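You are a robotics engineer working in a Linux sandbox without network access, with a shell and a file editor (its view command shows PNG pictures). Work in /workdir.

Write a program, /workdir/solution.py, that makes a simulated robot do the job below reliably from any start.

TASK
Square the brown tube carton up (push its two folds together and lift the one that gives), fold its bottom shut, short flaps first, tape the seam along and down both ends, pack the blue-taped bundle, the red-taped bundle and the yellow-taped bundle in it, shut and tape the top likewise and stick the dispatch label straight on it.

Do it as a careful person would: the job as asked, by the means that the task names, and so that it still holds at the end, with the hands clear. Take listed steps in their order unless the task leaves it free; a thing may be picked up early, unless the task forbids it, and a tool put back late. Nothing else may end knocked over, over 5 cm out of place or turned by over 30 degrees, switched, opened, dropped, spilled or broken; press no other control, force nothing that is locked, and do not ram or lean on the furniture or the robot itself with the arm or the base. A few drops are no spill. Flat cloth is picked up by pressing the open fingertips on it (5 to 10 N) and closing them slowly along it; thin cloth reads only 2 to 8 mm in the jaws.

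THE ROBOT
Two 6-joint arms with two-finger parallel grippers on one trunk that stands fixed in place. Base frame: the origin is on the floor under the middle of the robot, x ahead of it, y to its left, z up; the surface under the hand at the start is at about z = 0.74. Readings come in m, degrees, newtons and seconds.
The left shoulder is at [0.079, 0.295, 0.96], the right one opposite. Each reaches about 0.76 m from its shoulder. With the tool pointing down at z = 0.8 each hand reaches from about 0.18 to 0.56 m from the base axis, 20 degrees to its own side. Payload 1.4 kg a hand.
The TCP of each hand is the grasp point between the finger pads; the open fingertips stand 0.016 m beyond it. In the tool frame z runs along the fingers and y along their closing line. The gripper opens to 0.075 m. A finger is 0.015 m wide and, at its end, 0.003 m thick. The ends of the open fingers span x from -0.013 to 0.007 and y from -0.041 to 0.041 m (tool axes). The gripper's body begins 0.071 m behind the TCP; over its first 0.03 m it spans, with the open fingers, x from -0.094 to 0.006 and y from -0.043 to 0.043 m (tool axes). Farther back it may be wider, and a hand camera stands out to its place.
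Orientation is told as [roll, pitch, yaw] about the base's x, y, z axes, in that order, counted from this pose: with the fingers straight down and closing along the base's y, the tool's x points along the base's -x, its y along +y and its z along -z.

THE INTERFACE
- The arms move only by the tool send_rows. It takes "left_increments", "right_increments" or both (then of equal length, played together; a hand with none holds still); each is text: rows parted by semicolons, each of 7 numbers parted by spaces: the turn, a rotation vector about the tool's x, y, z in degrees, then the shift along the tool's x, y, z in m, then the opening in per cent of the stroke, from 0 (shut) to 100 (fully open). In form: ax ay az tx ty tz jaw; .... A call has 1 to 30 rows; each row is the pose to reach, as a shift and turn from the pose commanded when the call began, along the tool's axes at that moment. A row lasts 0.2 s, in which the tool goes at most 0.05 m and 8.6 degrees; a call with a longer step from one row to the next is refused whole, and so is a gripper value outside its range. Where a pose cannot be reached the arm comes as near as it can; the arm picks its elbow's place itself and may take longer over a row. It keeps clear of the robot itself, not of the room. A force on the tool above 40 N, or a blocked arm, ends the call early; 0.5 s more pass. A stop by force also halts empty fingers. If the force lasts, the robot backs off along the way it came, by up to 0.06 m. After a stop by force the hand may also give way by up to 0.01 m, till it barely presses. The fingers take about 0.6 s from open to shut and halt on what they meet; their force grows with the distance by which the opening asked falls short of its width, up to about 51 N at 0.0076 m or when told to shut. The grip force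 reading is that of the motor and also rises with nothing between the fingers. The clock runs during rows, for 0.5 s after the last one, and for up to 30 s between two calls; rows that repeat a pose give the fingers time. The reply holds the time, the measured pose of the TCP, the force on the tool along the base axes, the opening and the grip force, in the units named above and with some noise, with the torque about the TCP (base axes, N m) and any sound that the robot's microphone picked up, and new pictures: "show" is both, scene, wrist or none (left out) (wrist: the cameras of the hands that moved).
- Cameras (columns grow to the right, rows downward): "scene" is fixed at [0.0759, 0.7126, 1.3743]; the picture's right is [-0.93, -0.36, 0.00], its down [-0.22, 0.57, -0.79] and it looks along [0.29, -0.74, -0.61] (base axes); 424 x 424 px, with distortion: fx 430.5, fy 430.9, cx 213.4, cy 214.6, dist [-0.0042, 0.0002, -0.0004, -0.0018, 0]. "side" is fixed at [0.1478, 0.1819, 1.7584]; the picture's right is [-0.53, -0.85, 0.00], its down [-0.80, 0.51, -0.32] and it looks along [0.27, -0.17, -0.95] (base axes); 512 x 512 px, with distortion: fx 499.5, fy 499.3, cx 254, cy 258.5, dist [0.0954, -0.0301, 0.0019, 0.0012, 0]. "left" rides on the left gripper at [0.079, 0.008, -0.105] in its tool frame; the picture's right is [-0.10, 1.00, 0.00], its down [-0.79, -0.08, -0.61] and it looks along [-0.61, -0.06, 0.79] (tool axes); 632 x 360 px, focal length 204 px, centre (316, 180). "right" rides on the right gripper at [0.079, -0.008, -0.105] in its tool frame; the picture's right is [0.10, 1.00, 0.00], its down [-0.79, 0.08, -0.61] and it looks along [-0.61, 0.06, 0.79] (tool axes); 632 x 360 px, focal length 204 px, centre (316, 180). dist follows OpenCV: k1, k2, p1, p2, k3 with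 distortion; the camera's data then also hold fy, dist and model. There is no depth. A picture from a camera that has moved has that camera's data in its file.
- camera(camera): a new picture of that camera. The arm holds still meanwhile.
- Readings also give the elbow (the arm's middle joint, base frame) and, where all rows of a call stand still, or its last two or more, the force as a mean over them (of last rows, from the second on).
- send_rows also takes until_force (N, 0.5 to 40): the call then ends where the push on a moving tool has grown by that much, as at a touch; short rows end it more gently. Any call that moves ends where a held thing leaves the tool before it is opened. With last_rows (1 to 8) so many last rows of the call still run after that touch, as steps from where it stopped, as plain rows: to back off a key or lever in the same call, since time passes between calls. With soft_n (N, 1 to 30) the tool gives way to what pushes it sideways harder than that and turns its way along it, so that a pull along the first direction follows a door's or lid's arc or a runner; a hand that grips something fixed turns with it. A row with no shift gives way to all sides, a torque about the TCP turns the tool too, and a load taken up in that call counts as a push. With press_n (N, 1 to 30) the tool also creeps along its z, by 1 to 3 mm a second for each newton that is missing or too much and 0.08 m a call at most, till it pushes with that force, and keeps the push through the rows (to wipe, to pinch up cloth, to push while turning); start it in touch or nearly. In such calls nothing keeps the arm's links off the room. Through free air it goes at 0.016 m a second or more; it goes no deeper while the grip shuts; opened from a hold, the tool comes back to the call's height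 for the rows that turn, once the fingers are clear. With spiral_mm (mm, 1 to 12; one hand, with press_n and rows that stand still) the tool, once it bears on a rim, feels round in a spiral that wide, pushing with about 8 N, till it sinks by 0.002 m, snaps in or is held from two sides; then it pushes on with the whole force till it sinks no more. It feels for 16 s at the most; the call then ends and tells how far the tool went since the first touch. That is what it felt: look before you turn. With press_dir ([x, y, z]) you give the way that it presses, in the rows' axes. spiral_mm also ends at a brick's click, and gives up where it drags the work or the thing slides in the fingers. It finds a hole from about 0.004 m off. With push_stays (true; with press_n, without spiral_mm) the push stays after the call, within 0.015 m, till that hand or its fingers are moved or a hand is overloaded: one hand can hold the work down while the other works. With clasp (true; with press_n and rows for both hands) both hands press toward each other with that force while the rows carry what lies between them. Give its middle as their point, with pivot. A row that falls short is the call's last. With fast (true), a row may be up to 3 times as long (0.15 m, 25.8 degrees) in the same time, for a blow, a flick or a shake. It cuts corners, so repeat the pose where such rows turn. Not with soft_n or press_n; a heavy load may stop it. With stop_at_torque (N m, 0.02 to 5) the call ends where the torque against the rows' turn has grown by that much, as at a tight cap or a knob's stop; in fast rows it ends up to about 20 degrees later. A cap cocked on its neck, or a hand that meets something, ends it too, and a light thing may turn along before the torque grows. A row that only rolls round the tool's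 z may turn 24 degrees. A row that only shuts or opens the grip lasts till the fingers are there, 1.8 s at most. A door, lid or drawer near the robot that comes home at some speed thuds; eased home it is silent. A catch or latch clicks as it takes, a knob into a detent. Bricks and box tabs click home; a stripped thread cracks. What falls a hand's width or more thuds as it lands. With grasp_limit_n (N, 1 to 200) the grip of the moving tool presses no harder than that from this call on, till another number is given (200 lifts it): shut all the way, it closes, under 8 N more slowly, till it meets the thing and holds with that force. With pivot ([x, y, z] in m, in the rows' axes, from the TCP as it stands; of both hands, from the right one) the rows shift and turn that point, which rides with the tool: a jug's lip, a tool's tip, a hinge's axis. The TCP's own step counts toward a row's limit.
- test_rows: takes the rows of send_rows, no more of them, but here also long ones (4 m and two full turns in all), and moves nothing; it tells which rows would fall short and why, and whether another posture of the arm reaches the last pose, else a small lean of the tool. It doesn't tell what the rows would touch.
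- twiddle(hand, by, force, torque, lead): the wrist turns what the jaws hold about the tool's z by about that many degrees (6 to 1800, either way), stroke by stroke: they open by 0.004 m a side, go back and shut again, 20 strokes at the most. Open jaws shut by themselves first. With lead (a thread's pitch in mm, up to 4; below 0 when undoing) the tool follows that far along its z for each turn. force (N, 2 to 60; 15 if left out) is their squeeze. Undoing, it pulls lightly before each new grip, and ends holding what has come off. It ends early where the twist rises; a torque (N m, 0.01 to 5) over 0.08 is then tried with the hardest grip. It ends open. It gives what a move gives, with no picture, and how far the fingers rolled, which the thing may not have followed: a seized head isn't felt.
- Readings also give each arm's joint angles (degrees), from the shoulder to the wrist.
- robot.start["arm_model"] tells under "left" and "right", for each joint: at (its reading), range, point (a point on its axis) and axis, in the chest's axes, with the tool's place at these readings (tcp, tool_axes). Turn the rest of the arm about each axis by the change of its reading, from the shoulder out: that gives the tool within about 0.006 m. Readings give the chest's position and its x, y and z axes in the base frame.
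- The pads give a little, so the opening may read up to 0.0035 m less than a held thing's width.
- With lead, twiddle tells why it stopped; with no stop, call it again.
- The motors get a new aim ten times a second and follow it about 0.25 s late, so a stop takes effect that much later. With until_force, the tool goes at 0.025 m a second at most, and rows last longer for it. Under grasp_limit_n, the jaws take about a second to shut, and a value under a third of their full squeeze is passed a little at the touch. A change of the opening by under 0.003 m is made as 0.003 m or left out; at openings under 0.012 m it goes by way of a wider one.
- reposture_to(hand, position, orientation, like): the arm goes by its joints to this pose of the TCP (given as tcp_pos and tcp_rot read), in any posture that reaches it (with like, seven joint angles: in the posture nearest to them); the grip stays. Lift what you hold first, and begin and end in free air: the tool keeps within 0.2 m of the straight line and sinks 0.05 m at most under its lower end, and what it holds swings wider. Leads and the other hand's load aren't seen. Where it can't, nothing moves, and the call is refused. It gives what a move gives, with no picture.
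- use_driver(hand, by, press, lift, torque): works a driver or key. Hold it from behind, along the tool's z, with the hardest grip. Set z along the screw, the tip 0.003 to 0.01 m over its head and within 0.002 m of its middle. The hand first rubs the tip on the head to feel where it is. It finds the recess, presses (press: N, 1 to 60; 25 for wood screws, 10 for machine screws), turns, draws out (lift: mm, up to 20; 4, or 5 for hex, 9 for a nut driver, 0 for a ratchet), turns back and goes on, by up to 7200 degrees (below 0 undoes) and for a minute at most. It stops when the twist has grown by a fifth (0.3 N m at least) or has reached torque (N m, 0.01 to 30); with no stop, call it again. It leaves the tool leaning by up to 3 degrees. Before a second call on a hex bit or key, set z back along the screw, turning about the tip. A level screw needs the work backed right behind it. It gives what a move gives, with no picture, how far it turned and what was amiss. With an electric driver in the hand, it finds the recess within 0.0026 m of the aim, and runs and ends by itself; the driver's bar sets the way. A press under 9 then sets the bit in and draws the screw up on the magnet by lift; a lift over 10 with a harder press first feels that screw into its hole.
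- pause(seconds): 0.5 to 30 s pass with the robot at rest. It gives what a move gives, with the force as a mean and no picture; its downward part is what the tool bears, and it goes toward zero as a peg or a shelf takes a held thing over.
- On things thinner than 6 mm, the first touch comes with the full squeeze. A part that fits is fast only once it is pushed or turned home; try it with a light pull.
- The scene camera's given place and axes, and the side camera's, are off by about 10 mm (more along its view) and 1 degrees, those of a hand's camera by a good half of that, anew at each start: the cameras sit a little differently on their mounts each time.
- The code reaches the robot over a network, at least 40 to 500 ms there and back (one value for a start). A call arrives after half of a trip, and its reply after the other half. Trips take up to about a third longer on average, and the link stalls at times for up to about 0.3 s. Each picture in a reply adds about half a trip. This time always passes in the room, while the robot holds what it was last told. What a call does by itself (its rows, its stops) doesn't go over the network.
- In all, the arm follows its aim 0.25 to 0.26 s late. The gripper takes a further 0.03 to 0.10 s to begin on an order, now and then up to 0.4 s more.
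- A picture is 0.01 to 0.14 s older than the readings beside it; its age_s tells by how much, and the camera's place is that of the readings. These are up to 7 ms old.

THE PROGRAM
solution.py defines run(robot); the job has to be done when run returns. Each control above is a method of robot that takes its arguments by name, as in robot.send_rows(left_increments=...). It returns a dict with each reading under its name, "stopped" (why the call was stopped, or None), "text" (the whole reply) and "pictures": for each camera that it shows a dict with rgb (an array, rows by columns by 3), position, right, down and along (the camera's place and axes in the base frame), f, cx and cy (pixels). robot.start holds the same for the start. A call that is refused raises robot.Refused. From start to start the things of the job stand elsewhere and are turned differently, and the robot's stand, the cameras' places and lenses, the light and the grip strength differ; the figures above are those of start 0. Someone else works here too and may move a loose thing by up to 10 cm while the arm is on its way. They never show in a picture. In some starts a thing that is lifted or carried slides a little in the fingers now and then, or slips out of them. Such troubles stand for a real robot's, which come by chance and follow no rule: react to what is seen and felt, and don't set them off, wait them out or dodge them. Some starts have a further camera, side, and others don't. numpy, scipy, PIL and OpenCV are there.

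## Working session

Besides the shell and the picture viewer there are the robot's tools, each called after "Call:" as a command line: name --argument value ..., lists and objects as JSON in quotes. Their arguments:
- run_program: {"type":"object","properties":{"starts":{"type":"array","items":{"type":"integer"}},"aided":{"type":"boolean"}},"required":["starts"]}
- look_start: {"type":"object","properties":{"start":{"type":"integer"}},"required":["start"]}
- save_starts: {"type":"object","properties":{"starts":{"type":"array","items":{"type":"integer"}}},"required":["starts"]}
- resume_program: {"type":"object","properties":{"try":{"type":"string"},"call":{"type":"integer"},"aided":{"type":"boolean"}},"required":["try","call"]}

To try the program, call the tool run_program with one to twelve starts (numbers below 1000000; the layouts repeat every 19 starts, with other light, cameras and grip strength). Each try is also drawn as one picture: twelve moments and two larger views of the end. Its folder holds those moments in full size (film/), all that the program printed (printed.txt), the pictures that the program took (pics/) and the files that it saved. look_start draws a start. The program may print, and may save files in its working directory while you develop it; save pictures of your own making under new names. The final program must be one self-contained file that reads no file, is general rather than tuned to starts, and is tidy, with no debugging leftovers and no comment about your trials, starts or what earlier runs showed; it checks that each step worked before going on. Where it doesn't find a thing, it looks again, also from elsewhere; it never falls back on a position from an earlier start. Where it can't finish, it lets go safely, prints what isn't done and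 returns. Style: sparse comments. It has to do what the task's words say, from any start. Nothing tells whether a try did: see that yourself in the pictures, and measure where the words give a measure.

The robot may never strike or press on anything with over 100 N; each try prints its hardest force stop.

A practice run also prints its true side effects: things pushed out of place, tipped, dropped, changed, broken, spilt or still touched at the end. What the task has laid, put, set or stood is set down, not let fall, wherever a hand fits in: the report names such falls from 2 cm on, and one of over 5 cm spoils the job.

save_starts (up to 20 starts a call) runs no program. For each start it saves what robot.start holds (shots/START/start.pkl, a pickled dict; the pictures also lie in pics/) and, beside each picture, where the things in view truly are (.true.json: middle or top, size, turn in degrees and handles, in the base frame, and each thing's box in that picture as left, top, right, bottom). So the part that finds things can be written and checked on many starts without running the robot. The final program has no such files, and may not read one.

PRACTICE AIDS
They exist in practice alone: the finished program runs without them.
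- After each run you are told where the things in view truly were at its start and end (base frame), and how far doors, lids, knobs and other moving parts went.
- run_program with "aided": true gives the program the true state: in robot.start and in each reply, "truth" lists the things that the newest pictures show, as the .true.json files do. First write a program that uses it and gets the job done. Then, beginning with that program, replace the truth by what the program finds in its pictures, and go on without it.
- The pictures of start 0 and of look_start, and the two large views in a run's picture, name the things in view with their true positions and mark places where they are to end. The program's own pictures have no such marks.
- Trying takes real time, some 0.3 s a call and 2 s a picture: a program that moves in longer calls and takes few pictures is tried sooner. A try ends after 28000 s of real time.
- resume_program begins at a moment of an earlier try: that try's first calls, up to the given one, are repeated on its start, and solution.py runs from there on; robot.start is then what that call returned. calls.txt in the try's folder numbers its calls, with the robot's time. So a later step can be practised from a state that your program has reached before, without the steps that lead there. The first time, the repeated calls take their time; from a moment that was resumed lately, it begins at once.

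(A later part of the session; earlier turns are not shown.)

View /workdir/v/ends153.png

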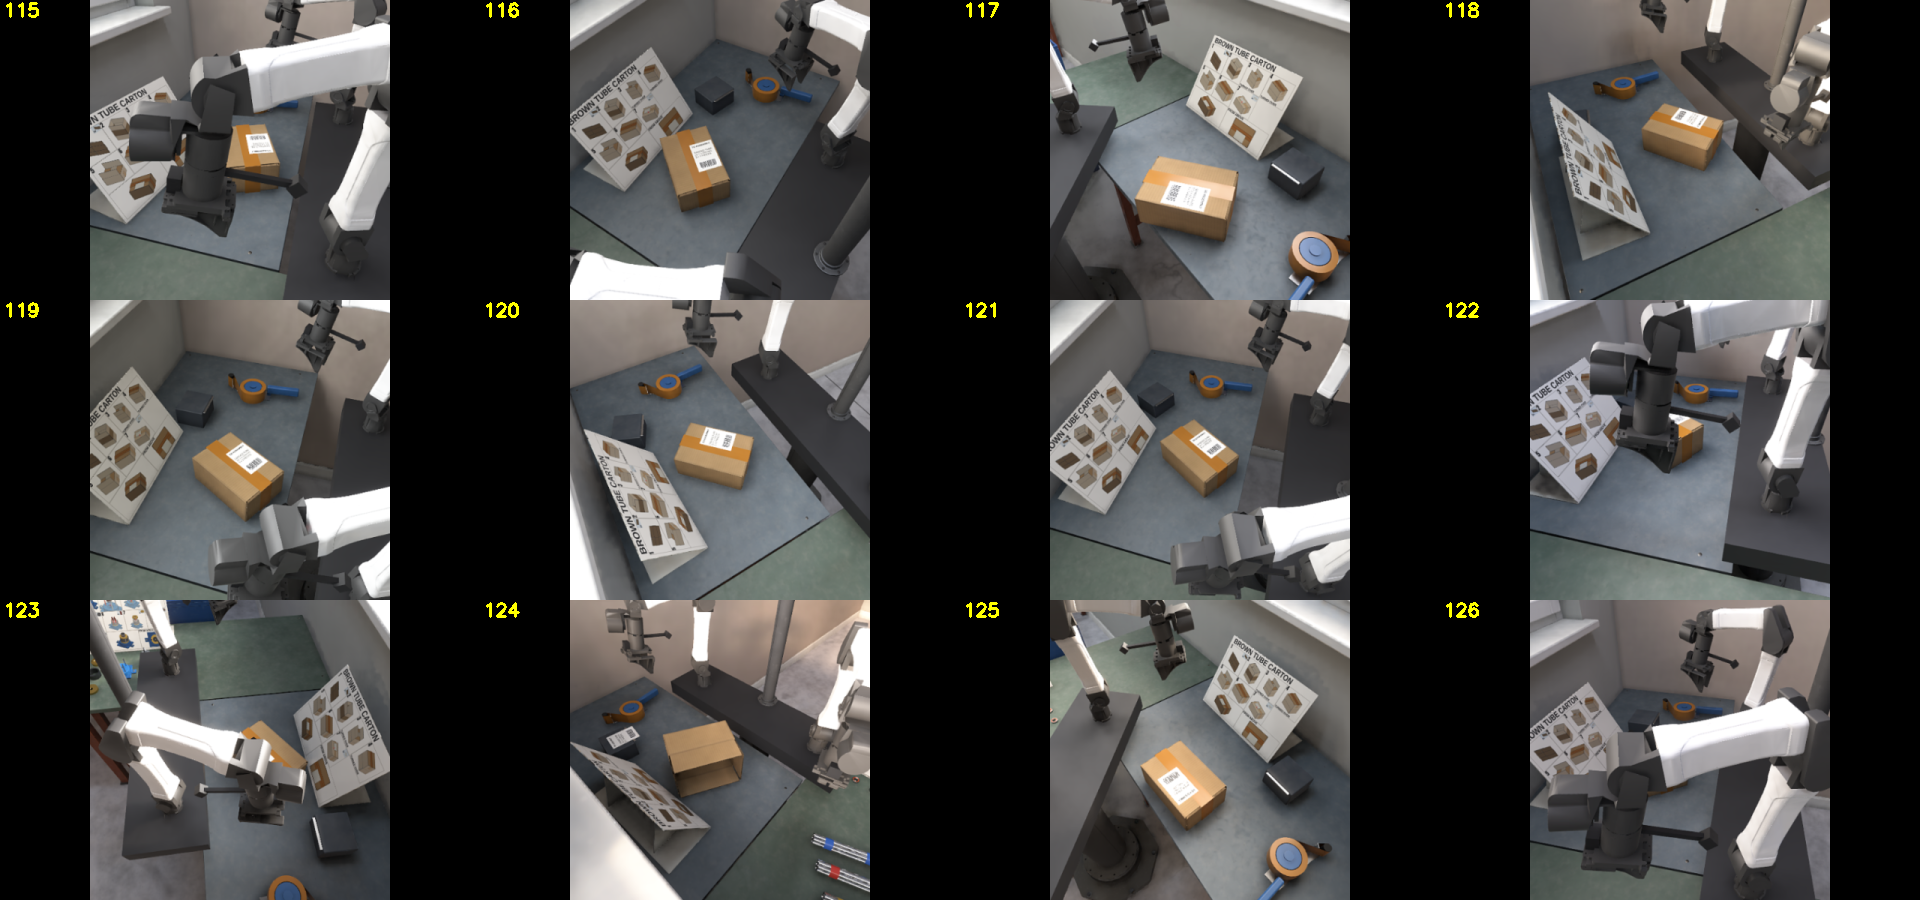

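View /workdir/runs/153_start124/film.png

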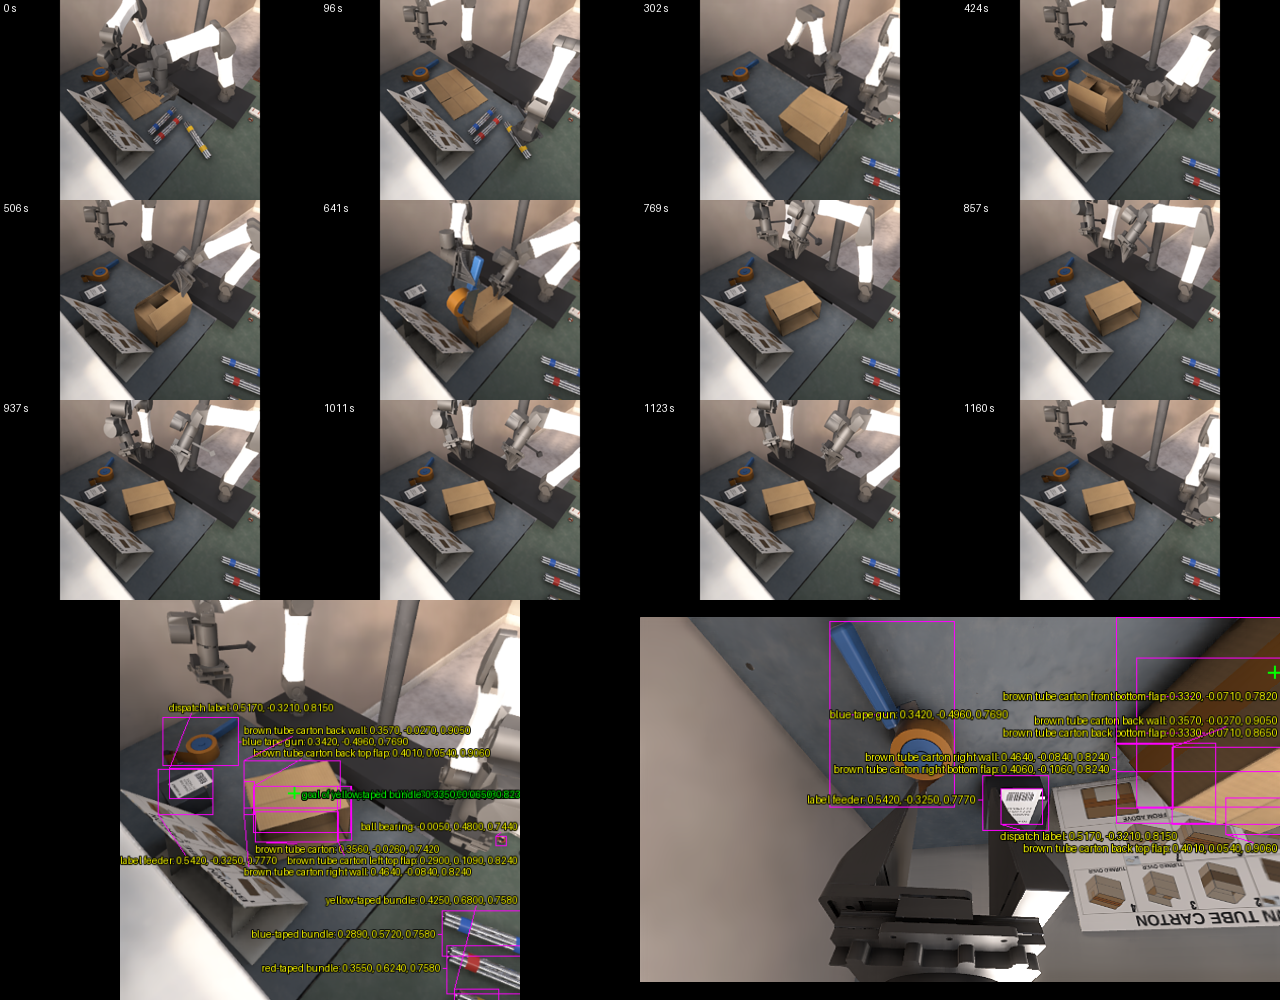

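View /workdir/v/last153.png

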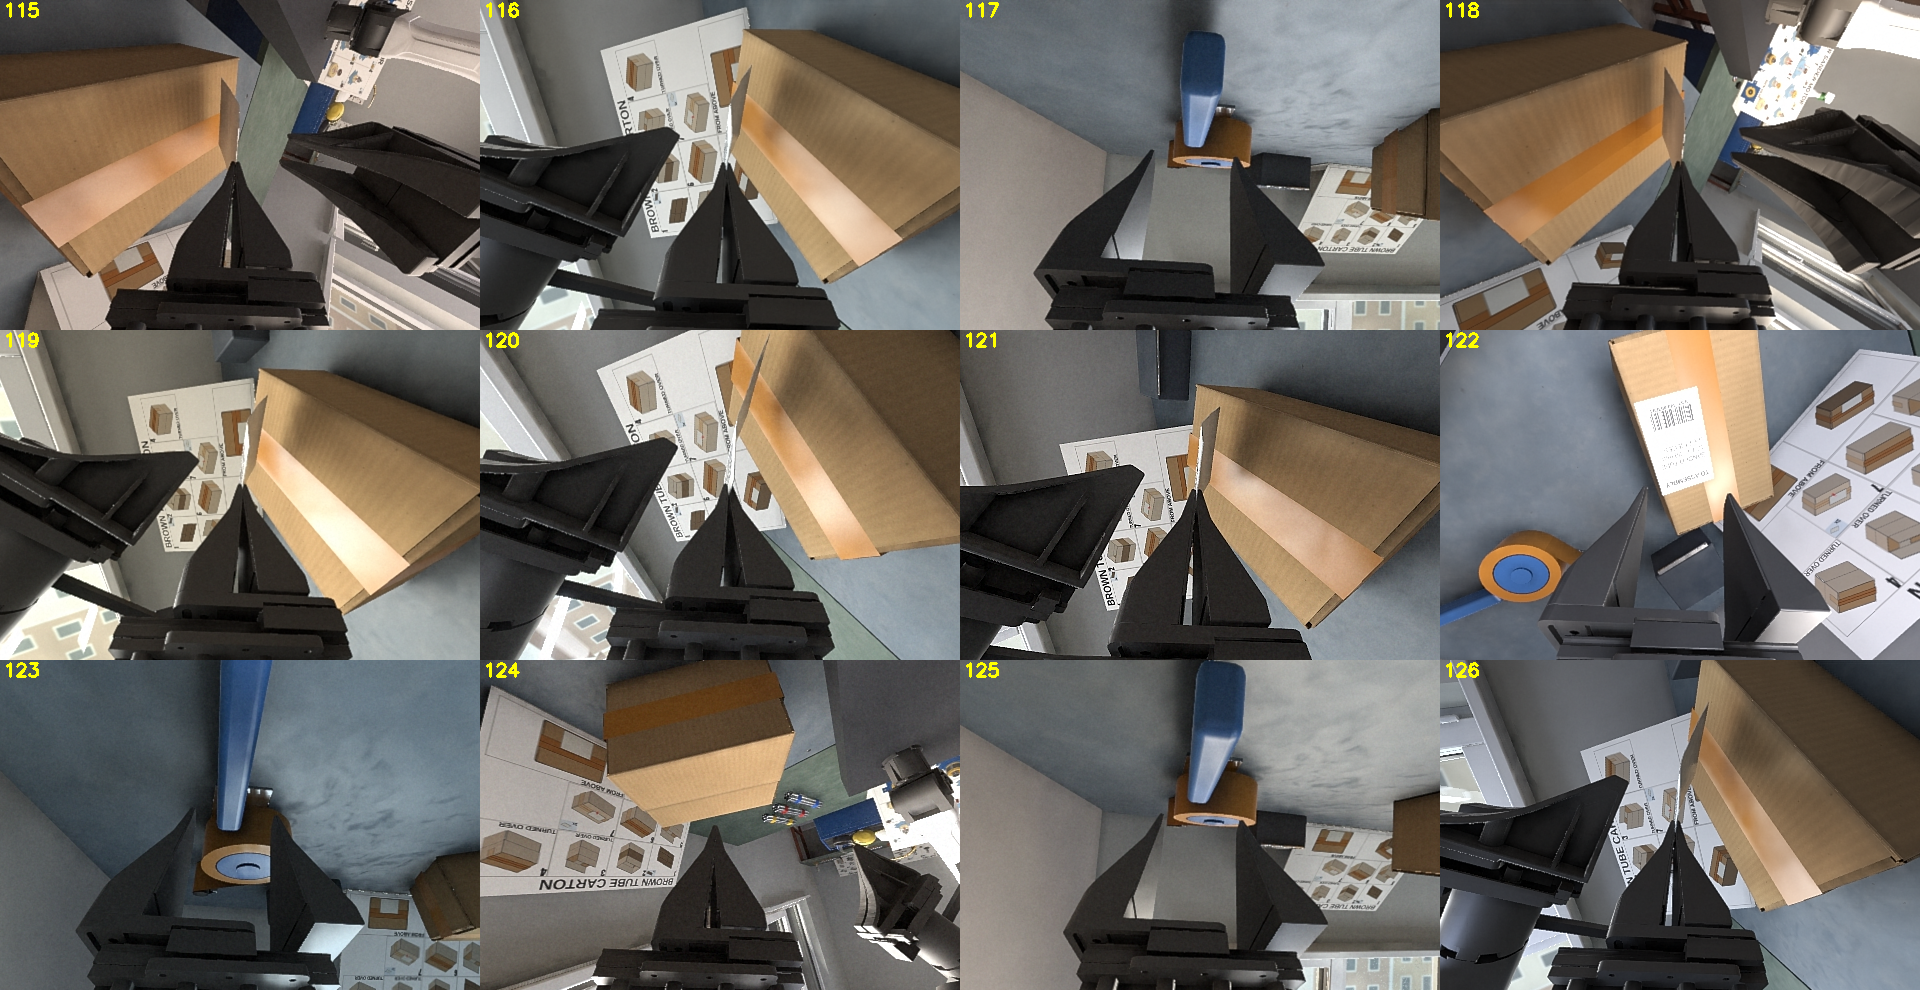

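```bash
cd /workdir && cat src/60_looking.py
```

```text
# ---------------------------------------------------------------- looking

REST = {"left": Pose((0.27, 0.4, 1.0), aim(15, 10)), "right": Pose((0.27, -0.4, 1.0), aim(-15, 10))}
LOW_DOWN = Box(Pose(), (-1, -1, 0), (2, 1, 0.86))
NEAR_ZONE = [LOW_DOWN, Box(Pose(), (0.49, -1, 0), (2, 1, 2)), Box(Pose(), (-1, 0.5, 0), (2, 1, 2)), Box(Pose(), (-1, -1, 0), (2, -0.56, 2))]
OFFSET_SPREAD = vec(1, 1, 1, 3, 3, 3)
MOUNT_SPREAD, STAND_SPREAD = vec(0.004, 0.004, 0.004, 0.6, 0.6, 0.6), vec(0.008, 0.008, 0.015, 1, 1, 1)


class Eyes(Arms):
    def __init__(self, robot):
        super().__init__(robot)
        self.cameras = list(robot.start["pictures"])
        self.fixed = [camera for camera in self.cameras if camera not in HANDS]
        self.fix = {camera: np.zeros(6) for camera in self.cameras}
        self.gain = {camera: np.ones(3) for camera in self.cameras}
        self.first_views = [self.view(camera, picture) for camera, picture in robot.start["pictures"].items()]
        self.mount = {view.camera: view.mount for view in self.first_views}
        self.at = {}

    def view(self, camera, picture, screens=()):
        view = View(camera, picture, {hand: self.reading(hand) for hand in HANDS}, {hand: self.width(hand) for hand in HANDS})
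        return self.develop(view, screens)

    def develop(self, view, screens=()):
        balls, solids = [], []
        view.pose = view.given @ nudge(self.fix[view.camera])
        for hand in HANDS:
            q = self.true_joints(hand, view.readings[hand])
            arm = Stance(hand, q, 100 * view.widths[hand] / STROKE, self.held[hand])
            balls.append(np.column_stack([arm.centres, arm.radii])[GRIPPER if hand == view.camera else 0:])
            if hand == view.camera:
                view.pose = tool_at(hand, q) @ view.mount @ nudge(self.fix[hand])
                solids = [view.pose @ (view.mount.inv() @ solid) for solid in gripper_solids(view.widths[hand])]
        view.develop(self.gain[view.camera], np.vstack(balls), [*TRUNK, *screens], solids)
        return view

    def shoot(self, *cameras, screens=()):
        views = []
        for camera in cameras:
            reply = self.robot.camera(camera=camera)
            self.reply = {**self.reply, **reply}
            views.append(self.view(camera, reply["pictures"][camera], screens))
        return views

    def eye_pose(self, hand, target, bearing, slope, distance, roll, above=17.0):
        """The tool's pose from which its camera sees the target clear of the fingers."""
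        R = aim(bearing, 90 - slope, roll + 90) @ rx(-above)
        return Pose(target, R).along(0, distance * sin(above), -distance * cos(above)) @ self.mount[hand].inv()

    def reach(self, hand, pose):
        try:
            self.go(hand, pose)
        except Trouble:
            return False
        return True

    def peer(self, hand, target, bearing=None, slope=(35, 60, 89), distance=(0.2, 0.27, 0.5), avoid=()):
        """Takes the hand where its camera sees the target well."""
        here, other = self.aimed_joints(hand), self.stance(OTHER[hand])
        ahead = heading(target - ROOT[hand])

        def score(c):
            arm = self.stance(hand, self.eye_pose(hand, target, c.bearing, c.slope, c.distance, c.roll), self.jaw[hand], self.held[hand])
            room = np.minimum(self.ease(arm, beside=other, avoid=[TABLE_TOP, *self.boxes.get("carton", ()), *avoid]), 45)
            return [room - 0.004 * norm((arm.q - here) * SWEEP)]

        c = search(score, 35, bearing=bearing or (ahead - 120, ahead, ahead + 120, 1), slope=slope, distance=distance, roll=(-180, 0, 180, 0))
        return c.ease > 6 and self.reach(hand, self.eye_pose(hand, target, c.bearing, c.slope, c.distance, c.roll))

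    def note(self, thing, values):
        self.at[thing.name] = spot(*values[:3])
        self.boxes[thing.name] = thing.boxes(self.at[thing.name])

    def spy(self, thing, views, near=None):
        """The thing's place on the table as these views show it, or None."""
        allowed = self.footing > -0.03 if near is None else norm((PLAN - near)[..., :2]) < 0.16
        for box in self.boxes.get(GUN.name, ()) if thing is not GUN else ():
            allowed = allowed & (box.distance(PLAN + UP * (TABLE + 0.02)) > 0.09)
        values, score = find(views, thing.probes, thing.yaws, allowed)
        fit = adjust(lambda v: thing.shapes(spot(*v)), values, (0.02, 0.02, 6), views, (8, 4, 3))
        if thing.name == LEAFLET.name and fit.share < 0.38:
            return None
        if score > thing.least * (0.6 if fit.share > 0.65 and fit.matched > 60 else 1):
            return fit.values if fit.matched > 12 else values
        return None

    def sweep(self, screens=()):
        """Views of the table all round, from close to the robot."""
        for bearing in (0, 40, -40):
            for hand in HANDS:
                target = ROOT[hand] * vec(1, 0.7, 0) + vec(0.45 * cos(bearing), 0.45 * sin(bearing), TABLE)
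                if self.peer(hand, target, slope=(35, 50, 80), distance=(0.3, 0.45, 0.6), avoid=NEAR_ZONE):
                    yield self.shoot(hand, *self.fixed, screens=screens)

    # ------------------------------------------------------------ calibration

    def telling_poses(self, hand, target, count):
        """Postures that look at the target and differ enough to tell each joint's offset from the camera's own."""
        rng = np.random.default_rng(2)
        draws = rng.uniform((-180, 40, 0.22, -180), (180, 88, 0.5, 180), (12000, 4))
        arm = self.stance(hand, self.eye_pose(hand, target, *draws.T), self.jaw[hand])
        q = arm.q[self.ease(arm, beside=self.stance(OTHER[hand]), avoid=NEAR_ZONE) > 15]
        tool, points, axes = forward(hand, q)
        eye = tool @ self.mount[hand]
        shifts = np.radians(np.cross(axes, eye.p[:, None] - points)) @ eye.R / 0.002
        effects = np.concatenate([shifts, axes @ eye.R / 0.4], -1) * OFFSET_SPREAD[:, None]
        effects = np.concatenate([effects, np.tile(np.diag(MOUNT_SPREAD / vec(*[0.002] * 3, *[0.4] * 3)), (len(q), 1, 1))], 1)
        known, chosen = np.eye(12), []
        for _ in range(min(count, len(q))):
            best = np.linalg.slogdet(known + effects @ flip(effects))[1].argmax()
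            known = known + effects[best] @ effects[best].T
            chosen.append(q[best])
        here = self.aimed_joints(hand)
        while chosen:
            here = chosen.pop(np.argmin([norm((q - here) * SWEEP) for q in chosen]))
            yield tool_at(hand, here)

    def tune(self, views, things, reaches):
        """Fits the joints' offsets, the cameras' places and the things' places to the views, all at once."""
        places = np.ravel([(*self.at[thing.name].p[:2], self.at[thing.name].yaw) for thing in things])
        begun = np.concatenate([*self.offset.values(), *self.fix.values(), places])
        spread = np.concatenate([OFFSET_SPREAD] * 2 + [MOUNT_SPREAD if camera in HANDS else STAND_SPREAD for camera in self.cameras]
                                + [(0.03, 0.03, 6)] * len(things))
        count = 12 + 6 * len(self.cameras)
        joints = [self.true_joints(v.camera, v.readings[v.camera]) - self.offset[v.camera] if v.mount else None for v in views]

        def cameras(values):
            parts = values[:count].reshape(-1, 6)
            offset, fix = dict(zip(HANDS, parts)), {camera: nudge(part) for camera, part in zip(self.cameras, parts[2:])}
            return [(tool_at(v.camera, q + offset[v.camera]) @ v.mount if v.mount else v.given) @ fix[v.camera] for v, q in zip(views, joints)]

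        def model(values):
            return [shape for thing, place in zip(things, values[count:].reshape(-1, 3)) for shape in thing.shapes(spot(*place))]

        fit = adjust(model, begun, spread, views, reaches, cameras, usual=np.append(np.zeros(count), places))
        parts = fit.values[:count].reshape(-1, 6)
        self.offset, self.fix = dict(zip(HANDS, parts)), dict(zip(self.cameras, parts[2:]))
        for thing, place in zip(things, fit.values[count:].reshape(-1, 3)):
            self.note(thing, place)
        for view in views:
            self.develop(view)
        return fit

    def balance(self, views):
        """Scales each camera's colours so that the carton has its usual colour."""
        points = self.at["carton"] @ vec(*np.meshgrid(np.linspace(-0.08, 0.24, 9), np.linspace(-0.09, 0.09, 6)), 0.009)
        for camera in self.cameras:
            colours = np.vstack([np.zeros((0, 3))] + [pick(v.raw, v.project(points))[v.sees(points)] for v in views if v.camera == camera])
            if len(colours) > 15:
                self.gain[camera] = CARD_COLOUR / np.median(colours, 0)
        for view in views:
            self.develop(view)

    def calibrate(self):
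        """The flat carton serves as the target: its outline from many postures tells where the hands truly are."""
        views, sweep = self.first_views, self.sweep()
        for _ in range(4):
            place, score = find(views, FLAT.probes, FLAT.yaws)
            while score < 0.3:
                views = next(sweep, None)
                if views is None:
                    raise Trouble("the carton is nowhere to be seen")
                place, score = find(views, FLAT.probes, FLAT.yaws)
            self.note(FLAT, place)
            views = []
            for hand in HANDS:
                self.go(OTHER[hand], REST[OTHER[hand]])
                views += self.shoot(*self.fixed)
                for pose in self.telling_poses(hand, self.at["carton"] @ vec(0.08, 0, 0), 9):
                    if self.reach(hand, pose):
                        views += self.shoot(hand)
            views += self.shoot(*self.fixed)
            self.note(FLAT, find(views, FLAT.probes, FLAT.yaws)[0])
            self.tune(views, [FLAT], (32, 20, 10))
            self.balance(views)
            fit = self.tune(views, [FLAT], (10, 5, 3))
            if (fit.shares > 0.5).mean() > 0.85:
                return views
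            views = views[-6:]
        raise Trouble("the cameras' pictures of the carton do not agree")

    def map_table(self, views):
        """The table reaches as far as the colour round the carton does, up to the green bench that may go on from it."""
        hue = lambda r, g, b, s: vec(r - b, 2 * g - r - b) / s[..., None]
        cells = PLAN + UP * TABLE
        away, *others = [box.distance(cells.reshape(-1, 3)).reshape(PLAN.shape[:2]) for box in self.boxes["carton"] + self.boxes.get(GUN.name, [])]
        near = cells[(away > 0.015) & (away < 0.05)][None]
        colours = np.vstack([pick(v.raw, v.project(near))[v.sees(near)] * v.gain for v in views])
        usual = np.median(hue(*colours.T, colours.sum(1) + 30), 0)
        alike = evidence(views, lambda *rgbs: (0.045 - norm(hue(*rgbs) - usual)) / 0.015, cells) > 0.3
        bench, covered = evidence(views, "green", cells) > 0.3, np.min([away + 0.03, *others], 0) < 0.05
        parts = cv2.connectedComponents(cv2.morphologyEx(np.uint8(alike & ~bench | covered), cv2.MORPH_OPEN, np.ones((4, 4))))[1]
        top = parts == parts.flat[away.argmin()]
        top, rim = cells[top], cells[top & (cv2.dilate(np.uint8(bench), np.ones((7, 7))) > 0)]
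        yaws, bins = np.arange(-45, 45, 0.5) + wrap(self.at["carton"].yaw + 90), np.arange(-1, 1.2, 0.005)
        counts = cv2.blur(np.float32([np.histogram(rim @ rz(yaw)[:, 1], bins)[0] for yaw in yaws]), (3, 3))
        if counts.max() > 20:
            k, n = np.unravel_index(counts.argmax(), counts.shape)
            across, yaws = rz(yaws[k])[:, 1], yaws[k] + np.arange(-2.5, 2.6, 0.5)
            top = top[(top @ across - bins[n]) * np.sign(self.at["carton"].p @ across - bins[n]) > -0.04]
        bounds = np.array([np.percentile(top @ rz(yaw), (0.1, 99.9), axis=0) for yaw in yaws])
        best = np.prod(np.diff(bounds, axis=1)[:, 0, :2], 1).argmin()
        self.table = Box(Pose(R=rz(yaws[best])), bounds[best, 0] - UP, bounds[best, 1] + UP)
        surface = (self.table.distance(cells) < 0.01) | bench
        surface = cv2.morphologyEx(np.uint8(surface), cv2.MORPH_CLOSE, np.ones((4, 4)))
        self.footing = CELL * (cv2.distanceTransform(surface, cv2.DIST_L2, 3) - cv2.distanceTransform(1 - surface, cv2.DIST_L2, 3))

    def map_walls(self):
        """Walls may stand along the table's remote sides, and may look much like it: no more room is counted on than the things need."""
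        self.boxes["walls"] = []
        for k in range(4):
            side = self.table.pose.turned(rz(90 * k)).along(self.table.half[k % 2])
            if max((side.inv() @ root)[0] for root in ROOT.values()) < -0.25:
                outermost = max((side.inv() @ at.p)[0] for at in self.at.values())
                self.boxes["walls"].append(Box(side, (np.clip(-0.02, outermost + 0.16, outermost + 0.21), -2, -1), (1, 2, 1)))

    def survey(self):
        self.boxes["near zone"] = NEAR_ZONE
        views, sweep = self.calibrate(), self.sweep()
        things = [GUN, *BUNDLES, LABEL, LEAFLET, SHADED_LEAFLET]
        while True:
            self.map_table(views)
            for thing in things:
                place = None if thing.name in self.at else self.spy(thing, views)
                if place is not None:
                    self.note(thing, place)
            missing = [thing.name for thing in things if thing.name not in self.at]
            more = next(sweep, None) if missing else None
            if more is None:
                break
            views += more
        if set(missing) - {"leaflet"}:
            raise Trouble("not found: " + ", ".join(missing))
        self.tune(views, [FLAT, GUN, LABEL], (5, 3))
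        self.go("left", REST["left"])
        self.map_table(views + self.shoot("left"))
        self.map_walls()
        del self.boxes["near zone"]
```

```bash
cd /workdir && sed -n 470,575p runs/153_start124/calls.txt | cut -c1-150
```

```text
470 910.7 s send_rows
471 911.6 s reposture_to
472 912.5 s reposture_to
473 915.4 s send_rows
474 915.5 s camera
475 918.2 s send_rows
476 918.3 s camera
477 918.6 s camera
478 918.9 s camera
479 934.9 s send_rows
480 935.0 s camera
481 936.9 s send_rows
482 937.0 s camera
483 937.3 s camera
484 937.5 s camera
485 953.4 s send_rows
486 953.5 s camera
487 955.5 s send_rows
488 955.6 s camera
489 955.9 s camera
490 956.2 s camera
491 969.7 s reposture_to
492 970.6 s reposture_to
493 973.3 s send_rows
494 973.5 s camera
495 976.7 s send_rows
496 976.9 s camera
497 977.1 s camera
498 977.4 s camera
499 991.3 s send_rows
500 991.5 s camera
501 993.3 s send_rows
502 993.4 s camera
503 993.7 s camera
504 994.0 s camera
505 1008.9 s send_rows
506 1009.1 s camera
507 1010.9 s send_rows
508 1011.1 s camera
509 1011.4 s camera
510 1011.7 s camera
511 1024.9 s reposture_to
512 1025.8 s reposture_to
513 1028.5 s send_rows
514 1028.7 s camera
515 1031.5 s send_rows
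516 1031.7 s camera
517 1031.9 s camera
518 1032.2 s camera
519 1046.5 s send_rows
520 1046.7 s camera
521 1048.7 s send_rows
522 1048.9 s camera
523 1049.2 s camera
524 1049.4 s camera
525 1064.6 s send_rows
526 1065.0 s camera
527 1067.2 s send_rows
528 1067.3 s camera
529 1067.6 s camera
530 1067.9 s camera
531 1081.5 s reposture_to
532 1082.4 s reposture_to
533 1085.3 s send_rows
534 1085.5 s camera
535 1088.5 s send_rows
536 1088.7 s camera
537 1088.9 s camera
538 1089.2 s camera
539 1103.2 s send_rows
540 1103.4 s camera
541 1105.1 s send_rows
542 1105.4 s camera
543 1105.7 s camera
544 1105.9 s camera
545 1120.0 s send_rows
546 1120.2 s camera
547 1122.4 s send_rows
548 1122.6 s camera
549 1122.8 s camera
550 1123.1 s camera
551 1136.2 s reposture_to
552 1137.2 s reposture_to
553 1139.9 s send_rows
554 1141.2 s send_rows
555 1144.3 s send_rows
556 1144.5 s camera
557 1144.8 s camera
558 1145.1 s camera
559 1146.5 s send_rows
560 1147.6 s send_rows
561 1149.2 s send_rows
562 1151.7 s send_rows
563 1152.6 s send_rows
564 1153.5 s send_rows
565 1154.7 s send_rows
566 1155.7 s send_rows
567 1157.2 s send_rows
568 1157.4 s camera
569 1157.6 s camera
570 1157.9 s camera
571 1160.0 s send_rows
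```

```bash
cd /workdir && cat src/65_planning.py
```

```text
# ---------------------------------------------------------------- planning

EITHER = (-1, 0, 1, 0)


def plan(**ranges):
    """Marks a method that works a motion out, and rates its ease, for values within these ranges."""
    def mark(method):
        method.ranges = ranges
        return method
    return mark


def sign(value):
    return np.where(value < 0, -1.0, 1.0)


class Planner(Eyes):
    def __init__(self, robot):
        super().__init__(robot)
        self.grips, self.homes, self.moves, self.confirmed, self.located = {}, {}, 0, None, None

    def best(self, method, *given, **ranges):
        return self.suited(method, *given, search(lambda c: [method(*given, c).ease], effort=2, **{**method.ranges, **ranges}))

    def suited(self, method, *given):
        motion = method(*given)
        motion.c, motion.ease = given[-1], np.min(motion.ease)
        return motion

    def best_spot(self, uses, **ranges):
        """The spot that suits all its uses, each a planning method with its arguments. Gives the spot and its ease.

        Each spot tries several variants of each use; those that did well at good spots are bred on."""
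        rng, stock, variants = np.random.default_rng(3), {}, 8

        def rated(spots):
            for k, (method, *given) in enumerate(uses(spot(*np.repeat(spots, variants, 0).T))):
                low, wished, high, _, named = spans(method.ranges)
                size = (len(spots) * variants, len(low))
                parents = rng.choice(stock.get(k, [wished]), size[0]) + rng.normal(size=size) * (high - low) * rng.choice((0, 0.04, 0.12), size)
                trials = np.where(rng.random(size) < (0.08 if stock else 0.7), rng.uniform(low, high, size), np.clip(parents, low, high))
                ease = method(*given, named(trials.T)).ease.reshape(-1, variants)
                yield np.column_stack([ease.max(1), trials.reshape(*ease.shape, -1)[np.arange(len(ease)), ease.argmax(1)]])

        def score(c):
            fittest = [np.vstack(parts) for parts in zip(*map(rated, np.array_split(vec(c.x, c.y, c.yaw), len(c.x) // 60)))]
            eases = [trials[:, 0] for trials in fittest]
            good = np.argsort(-np.minimum(eases, 15).sum(0))[:len(c.x) // 4]
            stock.update({k: trials[good, 1:] for k, trials in enumerate(fittest)})
            return eases

        c = search(score, effort=2, **ranges)
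        return spot(c.x, c.y, c.yaw), c.ease

    def well_placed(self, uses, enough, moving, move, *given, **ranges):
        """Tells whether the carton's spot suits some uses; if there is a clearly better one, moves it there instead."""
        carton = self.carton
        ease = min(self.best(*use).ease for use in uses(carton))
        if ease < max(enough - 4 * self.moves, -6):
            goal, better = self.best_spot(lambda at: [*uses(carton.but(at=at)), (moving, carton, *given, at)], **ranges)
            if better > ease + 4 and (np.array(carton.at.gap(goal)) > (0.012, 3)).any():
                self.moves += 1
                move(*given, goal)
                return False
        self.moves = 0
        return True

    def room(self, box, without=()):
        """The ease for a thing that fills this box."""
        points = box.points((7, 5, 3))
        gaps = [np.minimum(other.distance(points).min(-1), box.distance(other.points()).min(-1)) for other in self.obstacles("carton", *without)]
        return least(*[8 + 1000 * gap for gap in gaps])

    def support(self, box):
        """How far inside the edge of table and bench a box stands."""
        cells = np.round((box.points((5, 3, 1)) - PLAN[0, 0]) / CELL).astype(int)
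        return least(1000 * self.footing[tuple(np.clip(cells[..., k], 0, PLAN.shape[k] - 1) for k in range(2))].min(-1))

    # ------------------------------------------------------------ keeping track of things

    def place(self, carton):
        self.carton = carton
        self.boxes["carton"] = carton.boxes()

    def fit(self, guess, views, doubt, reaches):
        def carton(v):
            return guess.but(at=spot(*v[:3]), corner=v[3], flaps=v[4:])

        values = np.array([*guess.at.p[:2], guess.at.yaw, guess.corner, *guess.flaps])
        fit = adjust(lambda v: carton(v).shapes(), values, np.multiply((0.01, 0.01, 3, 3, 4, 4, 4, 4), doubt), views, reaches, finest=0.0016)
        fit.carton = carton(fit.values)
        return fit

    def inspect(self, hands, doubt=1, enough=0.6):
        """Corrects the carton's place and shape from where the cameras are now. Tells whether they show it about as expected."""
        fit = self.fit(self.carton, self.shoot(*hands, *self.fixed), doubt, (20, 10, 5, 3))
        if fit.share > enough:
            self.place(fit.carton)
        return fit.share > enough

    def review(self, hands, *others):
        """Sees what has become of the carton: what was expected, or else one of the others."""
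        if not self.inspect(hands, 2):
            self.locate(self.carton, *others)

    def locate(self, *guesses):
        """Looks for the carton with the hands clear, wherever near its guessed places it may be."""
        guesses = guesses or [self.carton]
        for attempt in range(3):
            views = []
            for hand in HANDS:
                target = guesses[0].frame @ vec(0, 0, -DEPTH / 2)
                if self.peer(hand, target, slope=(20, 55 - 12 * attempt, 80), distance=(0.25, 0.36, 0.6), avoid=self.wary(0.06)):
                    views += self.shoot(hand)
            views += self.shoot(*self.fixed)
            fits = [self.fit(guess, views, 3, (24, 12, 6, 3)) for guess in guesses]
            if max(fit.share for fit in fits) < 0.75:
                shifts = np.arange(-0.15, 0.16, 0.03)
                trials = [guess.but(at=guess.at.moved(x, y).turned(rz(turn)))
                          for guess in guesses for x in shifts for y in shifts for turn in (-40, -20, 0, 20, 40)]
                trials.sort(key=lambda trial: -overlap(views, *trial.shapes()[0]))
                fits += [self.fit(trial, views, 4, (30, 20, 12, 6, 3)) for trial in trials[:5]]
            fit = max(fits, key=lambda fit: fit.share * fit.matched)
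            if fit.share > 0.65 - 0.04 * attempt:
                self.located = fit.carton
                return self.place(fit.carton)
        raise Trouble("the carton cannot be made out")

    def wary(self, margin):
        points = np.vstack([box.points() for box in self.boxes["carton"]])
        return [Box(Pose(), points.min(0) - margin, points.max(0) + margin)]

    def check(self, thing, *hands):
        """Corrects a thing's place from where the cameras are now; if it has gone, finds it anew and says so."""
        at, views = self.at[thing.name], self.shoot(*hands, *self.fixed, screens=self.boxes["carton"])
        fit = adjust(lambda v: thing.shapes(spot(*v)), (*at.p[:2], at.yaw), (0.008, 0.008, 3), views, (14, 7, 4, 3))
        if fit.share > thing.share and fit.matched > 15:
            self.note(thing, fit.values)
            return at.gap(self.at[thing.name])[0] < 0.015
        if at is self.confirmed:
            return True
        self.look_for(thing)
        self.confirmed = self.at[thing.name] if at.gap(self.at[thing.name])[0] < 0.01 else None
        return False

    def look_for(self, thing):
        near, views, screens = self.at[thing.name].p, [], self.boxes["carton"]
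        for hand in sorted(HANDS, key=lambda hand: norm(ROOT[hand] - near)) * 2:
            self.reach(OTHER[hand], REST[OTHER[hand]])
            if self.peer(hand, near, slope=(35, 50 if views else 70, 89), distance=(0.22, 0.33, 0.6), avoid=[LOW_DOWN]):
                more = self.shoot(hand, *self.fixed, screens=screens)
                views += more
                for some in (more, more[:1], views):
                    place = self.spy(thing, some, near)
                    if place is not None:
                        return self.note(thing, place)
        for more in self.sweep(screens):
            views += more
            place = self.spy(thing, views)
            if place is not None:
                return self.note(thing, place)
        raise Trouble("the %s is nowhere to be seen" % thing.name)

    # ------------------------------------------------------------ getting there and away

    def rest(self, *hands):
        for hand in hands or HANDS:
            if self.aimed(hand).gap(REST[hand])[0] > 0.01:
                self.go(hand, REST[hand])

    def stand_by(self, motion):
        """Takes the hands to where a motion begins, and a hand that it does not use out of the way."""
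        if motion.ease < -7:
            raise Trouble("there is no room for the arms")
        for hand in set(HANDS) - set(motion.ready):
            self.rest(hand)
        for hand, (pose, jaw) in motion.ready.items():
            jaw = self.jaw[hand] if self.load[hand][0] else jaw
            self.grip(hand, jaw)
            if not jaw and not self.load[hand][0] and self.width(hand) > 0.0015:
                raise Trouble("the fingers have caught on something")
            if self.stance(hand, pose, jaw, self.held[hand]).apart(self.stance(OTHER[hand])) < min(motion.ease, 30) - 2:
                self.rest(OTHER[hand])
            self.go(hand, pose)

    def prepare(self, method, *given, **ranges):
        """Plans a motion at the carton, goes to its beginning, and suits it to what is seen from there."""
        motion = self.best(method, self.carton, *given, **ranges)
        self.stand_by(motion)
        expected = self.carton
        if not self.inspect(motion.ready, 1, 0.35 if expected is self.located else 0.5) or expected.at.gap(self.carton.at)[0] > 0.02:
            raise Trouble("the carton is not where it was")
        return self.suited(method, self.carton, *given, motion.c)

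    def withdraw(self):
        """Lets go of the carton and draws the hands back from whatever they touch."""
        for hand in HANDS:
            self.settle(hand)
            if min(self.stance(hand).gap(box) for box in [TABLE_TOP, *self.obstacles("trunk")]) > 20:
                continue
            if 0.001 < self.width(hand) < 0.008:
                self.grip(hand, 40)
            tool, other = self.tool(hand), self.stance(OTHER[hand])
            away = lambda c: tool.along(z=-c.back).moved(z=c.up)

            def score(c):
                arm = self.stance(hand, away(c), self.jaw[hand], self.held[hand])
                return [self.ease(arm, beside=other, avoid=[TABLE_TOP, *self.boxes.get("carton", ())])]

            try:
                self.move(0.06, **{hand: away(search(score, back=(0, 0.05, 0.09), up=(0, 0.02, 0.12)))})
            except Trouble:
                pass

    # ------------------------------------------------------------ carrying things

    def holds(self, thing):
        return self.width(thing.hand) > thing.widths[0]

    def grasp(self, thing, method, *given, **ranges):
        """Closes the fingers on a thing on the table."""
        hand = thing.hand
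        for _ in range(5):
            motion = self.best(method, self.at[thing.name], *given, **ranges)
            self.stand_by(motion)
            if not self.check(thing, hand):
                continue
            self.homes.setdefault(thing.name, self.at[thing.name])
            pose = self.at[thing.name] @ motion.grip
            self.move(0.08, **{hand: [pose.moved(z=0.04), pose.moved(z=0.01)]})
            self.exact(0.002, **{hand: pose})
            if self.tool(hand).gap(pose)[0] < thing.leeway:
                self.grip(hand, 0, thing.squeeze)
            if self.holds(thing) and self.width(hand) < thing.widths[1]:
                self.grips[thing.name] = motion.grip
                self.hold(hand, motion.grip, thing.balls, thing.weight)
                del self.boxes[thing.name]
                return motion
            self.grip(hand, thing.jaw)
            self.move(0.1, **{hand: pose.moved(z=0.06)})
            self.look_for(thing)
        raise Trouble("the %s cannot be taken hold of" % thing.name)

    def lift(self, thing, method, *given, **ranges):
        grip = self.grasp(thing, method, *given, **ranges).grip
        self.move(0.06, **{thing.hand: (self.at[thing.name] @ grip).moved(z=0.025)})
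        self.check_grip(thing)

    def views_of_load(self, hand, *cameras):
        balls, self.held[hand] = self.held[hand], NOTHING
        views = self.shoot(*cameras)
        self.held[hand] = balls
        return views

    def check_grip(self, thing):
        """Sees how a carried thing has slid between the pads. A little is allowed for; after more it has to be taken anew."""
        views, tool, meant = self.views_of_load(thing.hand, thing.hand), self.tool(thing.hand), self.grips[thing.name]
        if not self.holds(thing):
            raise Trouble("the %s has slipped out" % thing.name)
        fits = [adjust(lambda v: thing.shapes(tool @ nudge(v) @ meant.inv()), (0, 0, down, 0, tilt, 0), (0.006, 0.002, 0.005, 1.5, 4, 1), views, (24, 12, 6, 3))
                for down, tilt in ((0, 0), (0.012, 0), (0.026, 0), (0, -12), (0, 12))]
        fit = max(fits, key=lambda fit: fit.share * (1.25 if fit is fits[0] else 1))
        if fit.share > 0.4 and fit.matched > 15:
            self.grips[thing.name] = meant @ nudge(fit.values * (1, 0, 1, 0, 1, 0)).inv()
            self.hold(thing.hand, self.grips[thing.name], thing.balls, thing.weight)
            if norm(fit.values[:3]) > 0.012 or abs(fit.values[4]) > 7:
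                raise Trouble("the %s has slid in the fingers" % thing.name)
        return fit

    def set_down(self, thing, pose, jaw):
        """Lowers a thing from just above its place, and lets go."""
        self.move(0.05, **{thing.hand: pose.moved(z=0.006)})
        self.hold(thing.hand)
        self.move(0.05, **{thing.hand: pose})
        self.grip(thing.hand, jaw)
        del self.grips[thing.name]

    def lay(self, thing, goal):
        pose = goal @ self.grips[thing.name]
        if self.aimed(thing.hand).gap(pose)[0] > 0.035:
            self.go(thing.hand, pose.moved(z=0.03))
        self.set_down(thing, pose, thing.jaw)
        self.note(thing, (*goal.p[:2], goal.yaw))
        self.move(0.1, **{thing.hand: pose.moved(z=0.06)})
        self.check(thing, thing.hand)

    def free_hands(self):
        """Lays a carried thing back where it was, or finds it where it has fallen."""
        lost = {}
        for thing in (GUN, *BUNDLES):
            if thing.name in self.grips and not self.holds(thing):
                lost[thing.name] = self.tool(thing.hand) @ self.grips.pop(thing.name).inv()
                self.note(thing, (*lost[thing.name].p[:2], lost[thing.name].yaw))
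                self.hold(thing.hand)
        self.withdraw()
        for thing in (GUN, *BUNDLES):
            if thing.name in self.grips:
                self.lay(thing, self.at[thing.name])
            elif thing.name in lost:
                self.look_for(thing)

    def guesses(self):
        carton = self.carton
        if isinstance(carton, Lying):
            return [carton] + [carton.but(corner=corner) for corner in (88, 45, 20, 4) if not carton.sealed]
        return [carton] + [carton.but(flaps=flaps) for flaps in FLAP_STAGES]

    def persist(self, done, advance, patience=6):
        """Takes step after step, looking afresh after any trouble, until the result is there."""
        troubles, self.boxes["trunk"] = [], GUARDED
        while len(troubles) < patience:
            try:
                if troubles:
                    self.free_hands()
                    self.locate(*self.guesses())
                for _ in range(14):
                    if done():
                        return
                    advance()
                raise Trouble("the steps lead nowhere")
            except (Trouble, self.robot.Refused) as trouble:
                troubles.append(trouble)
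        raise Trouble(troubles[-1])
```

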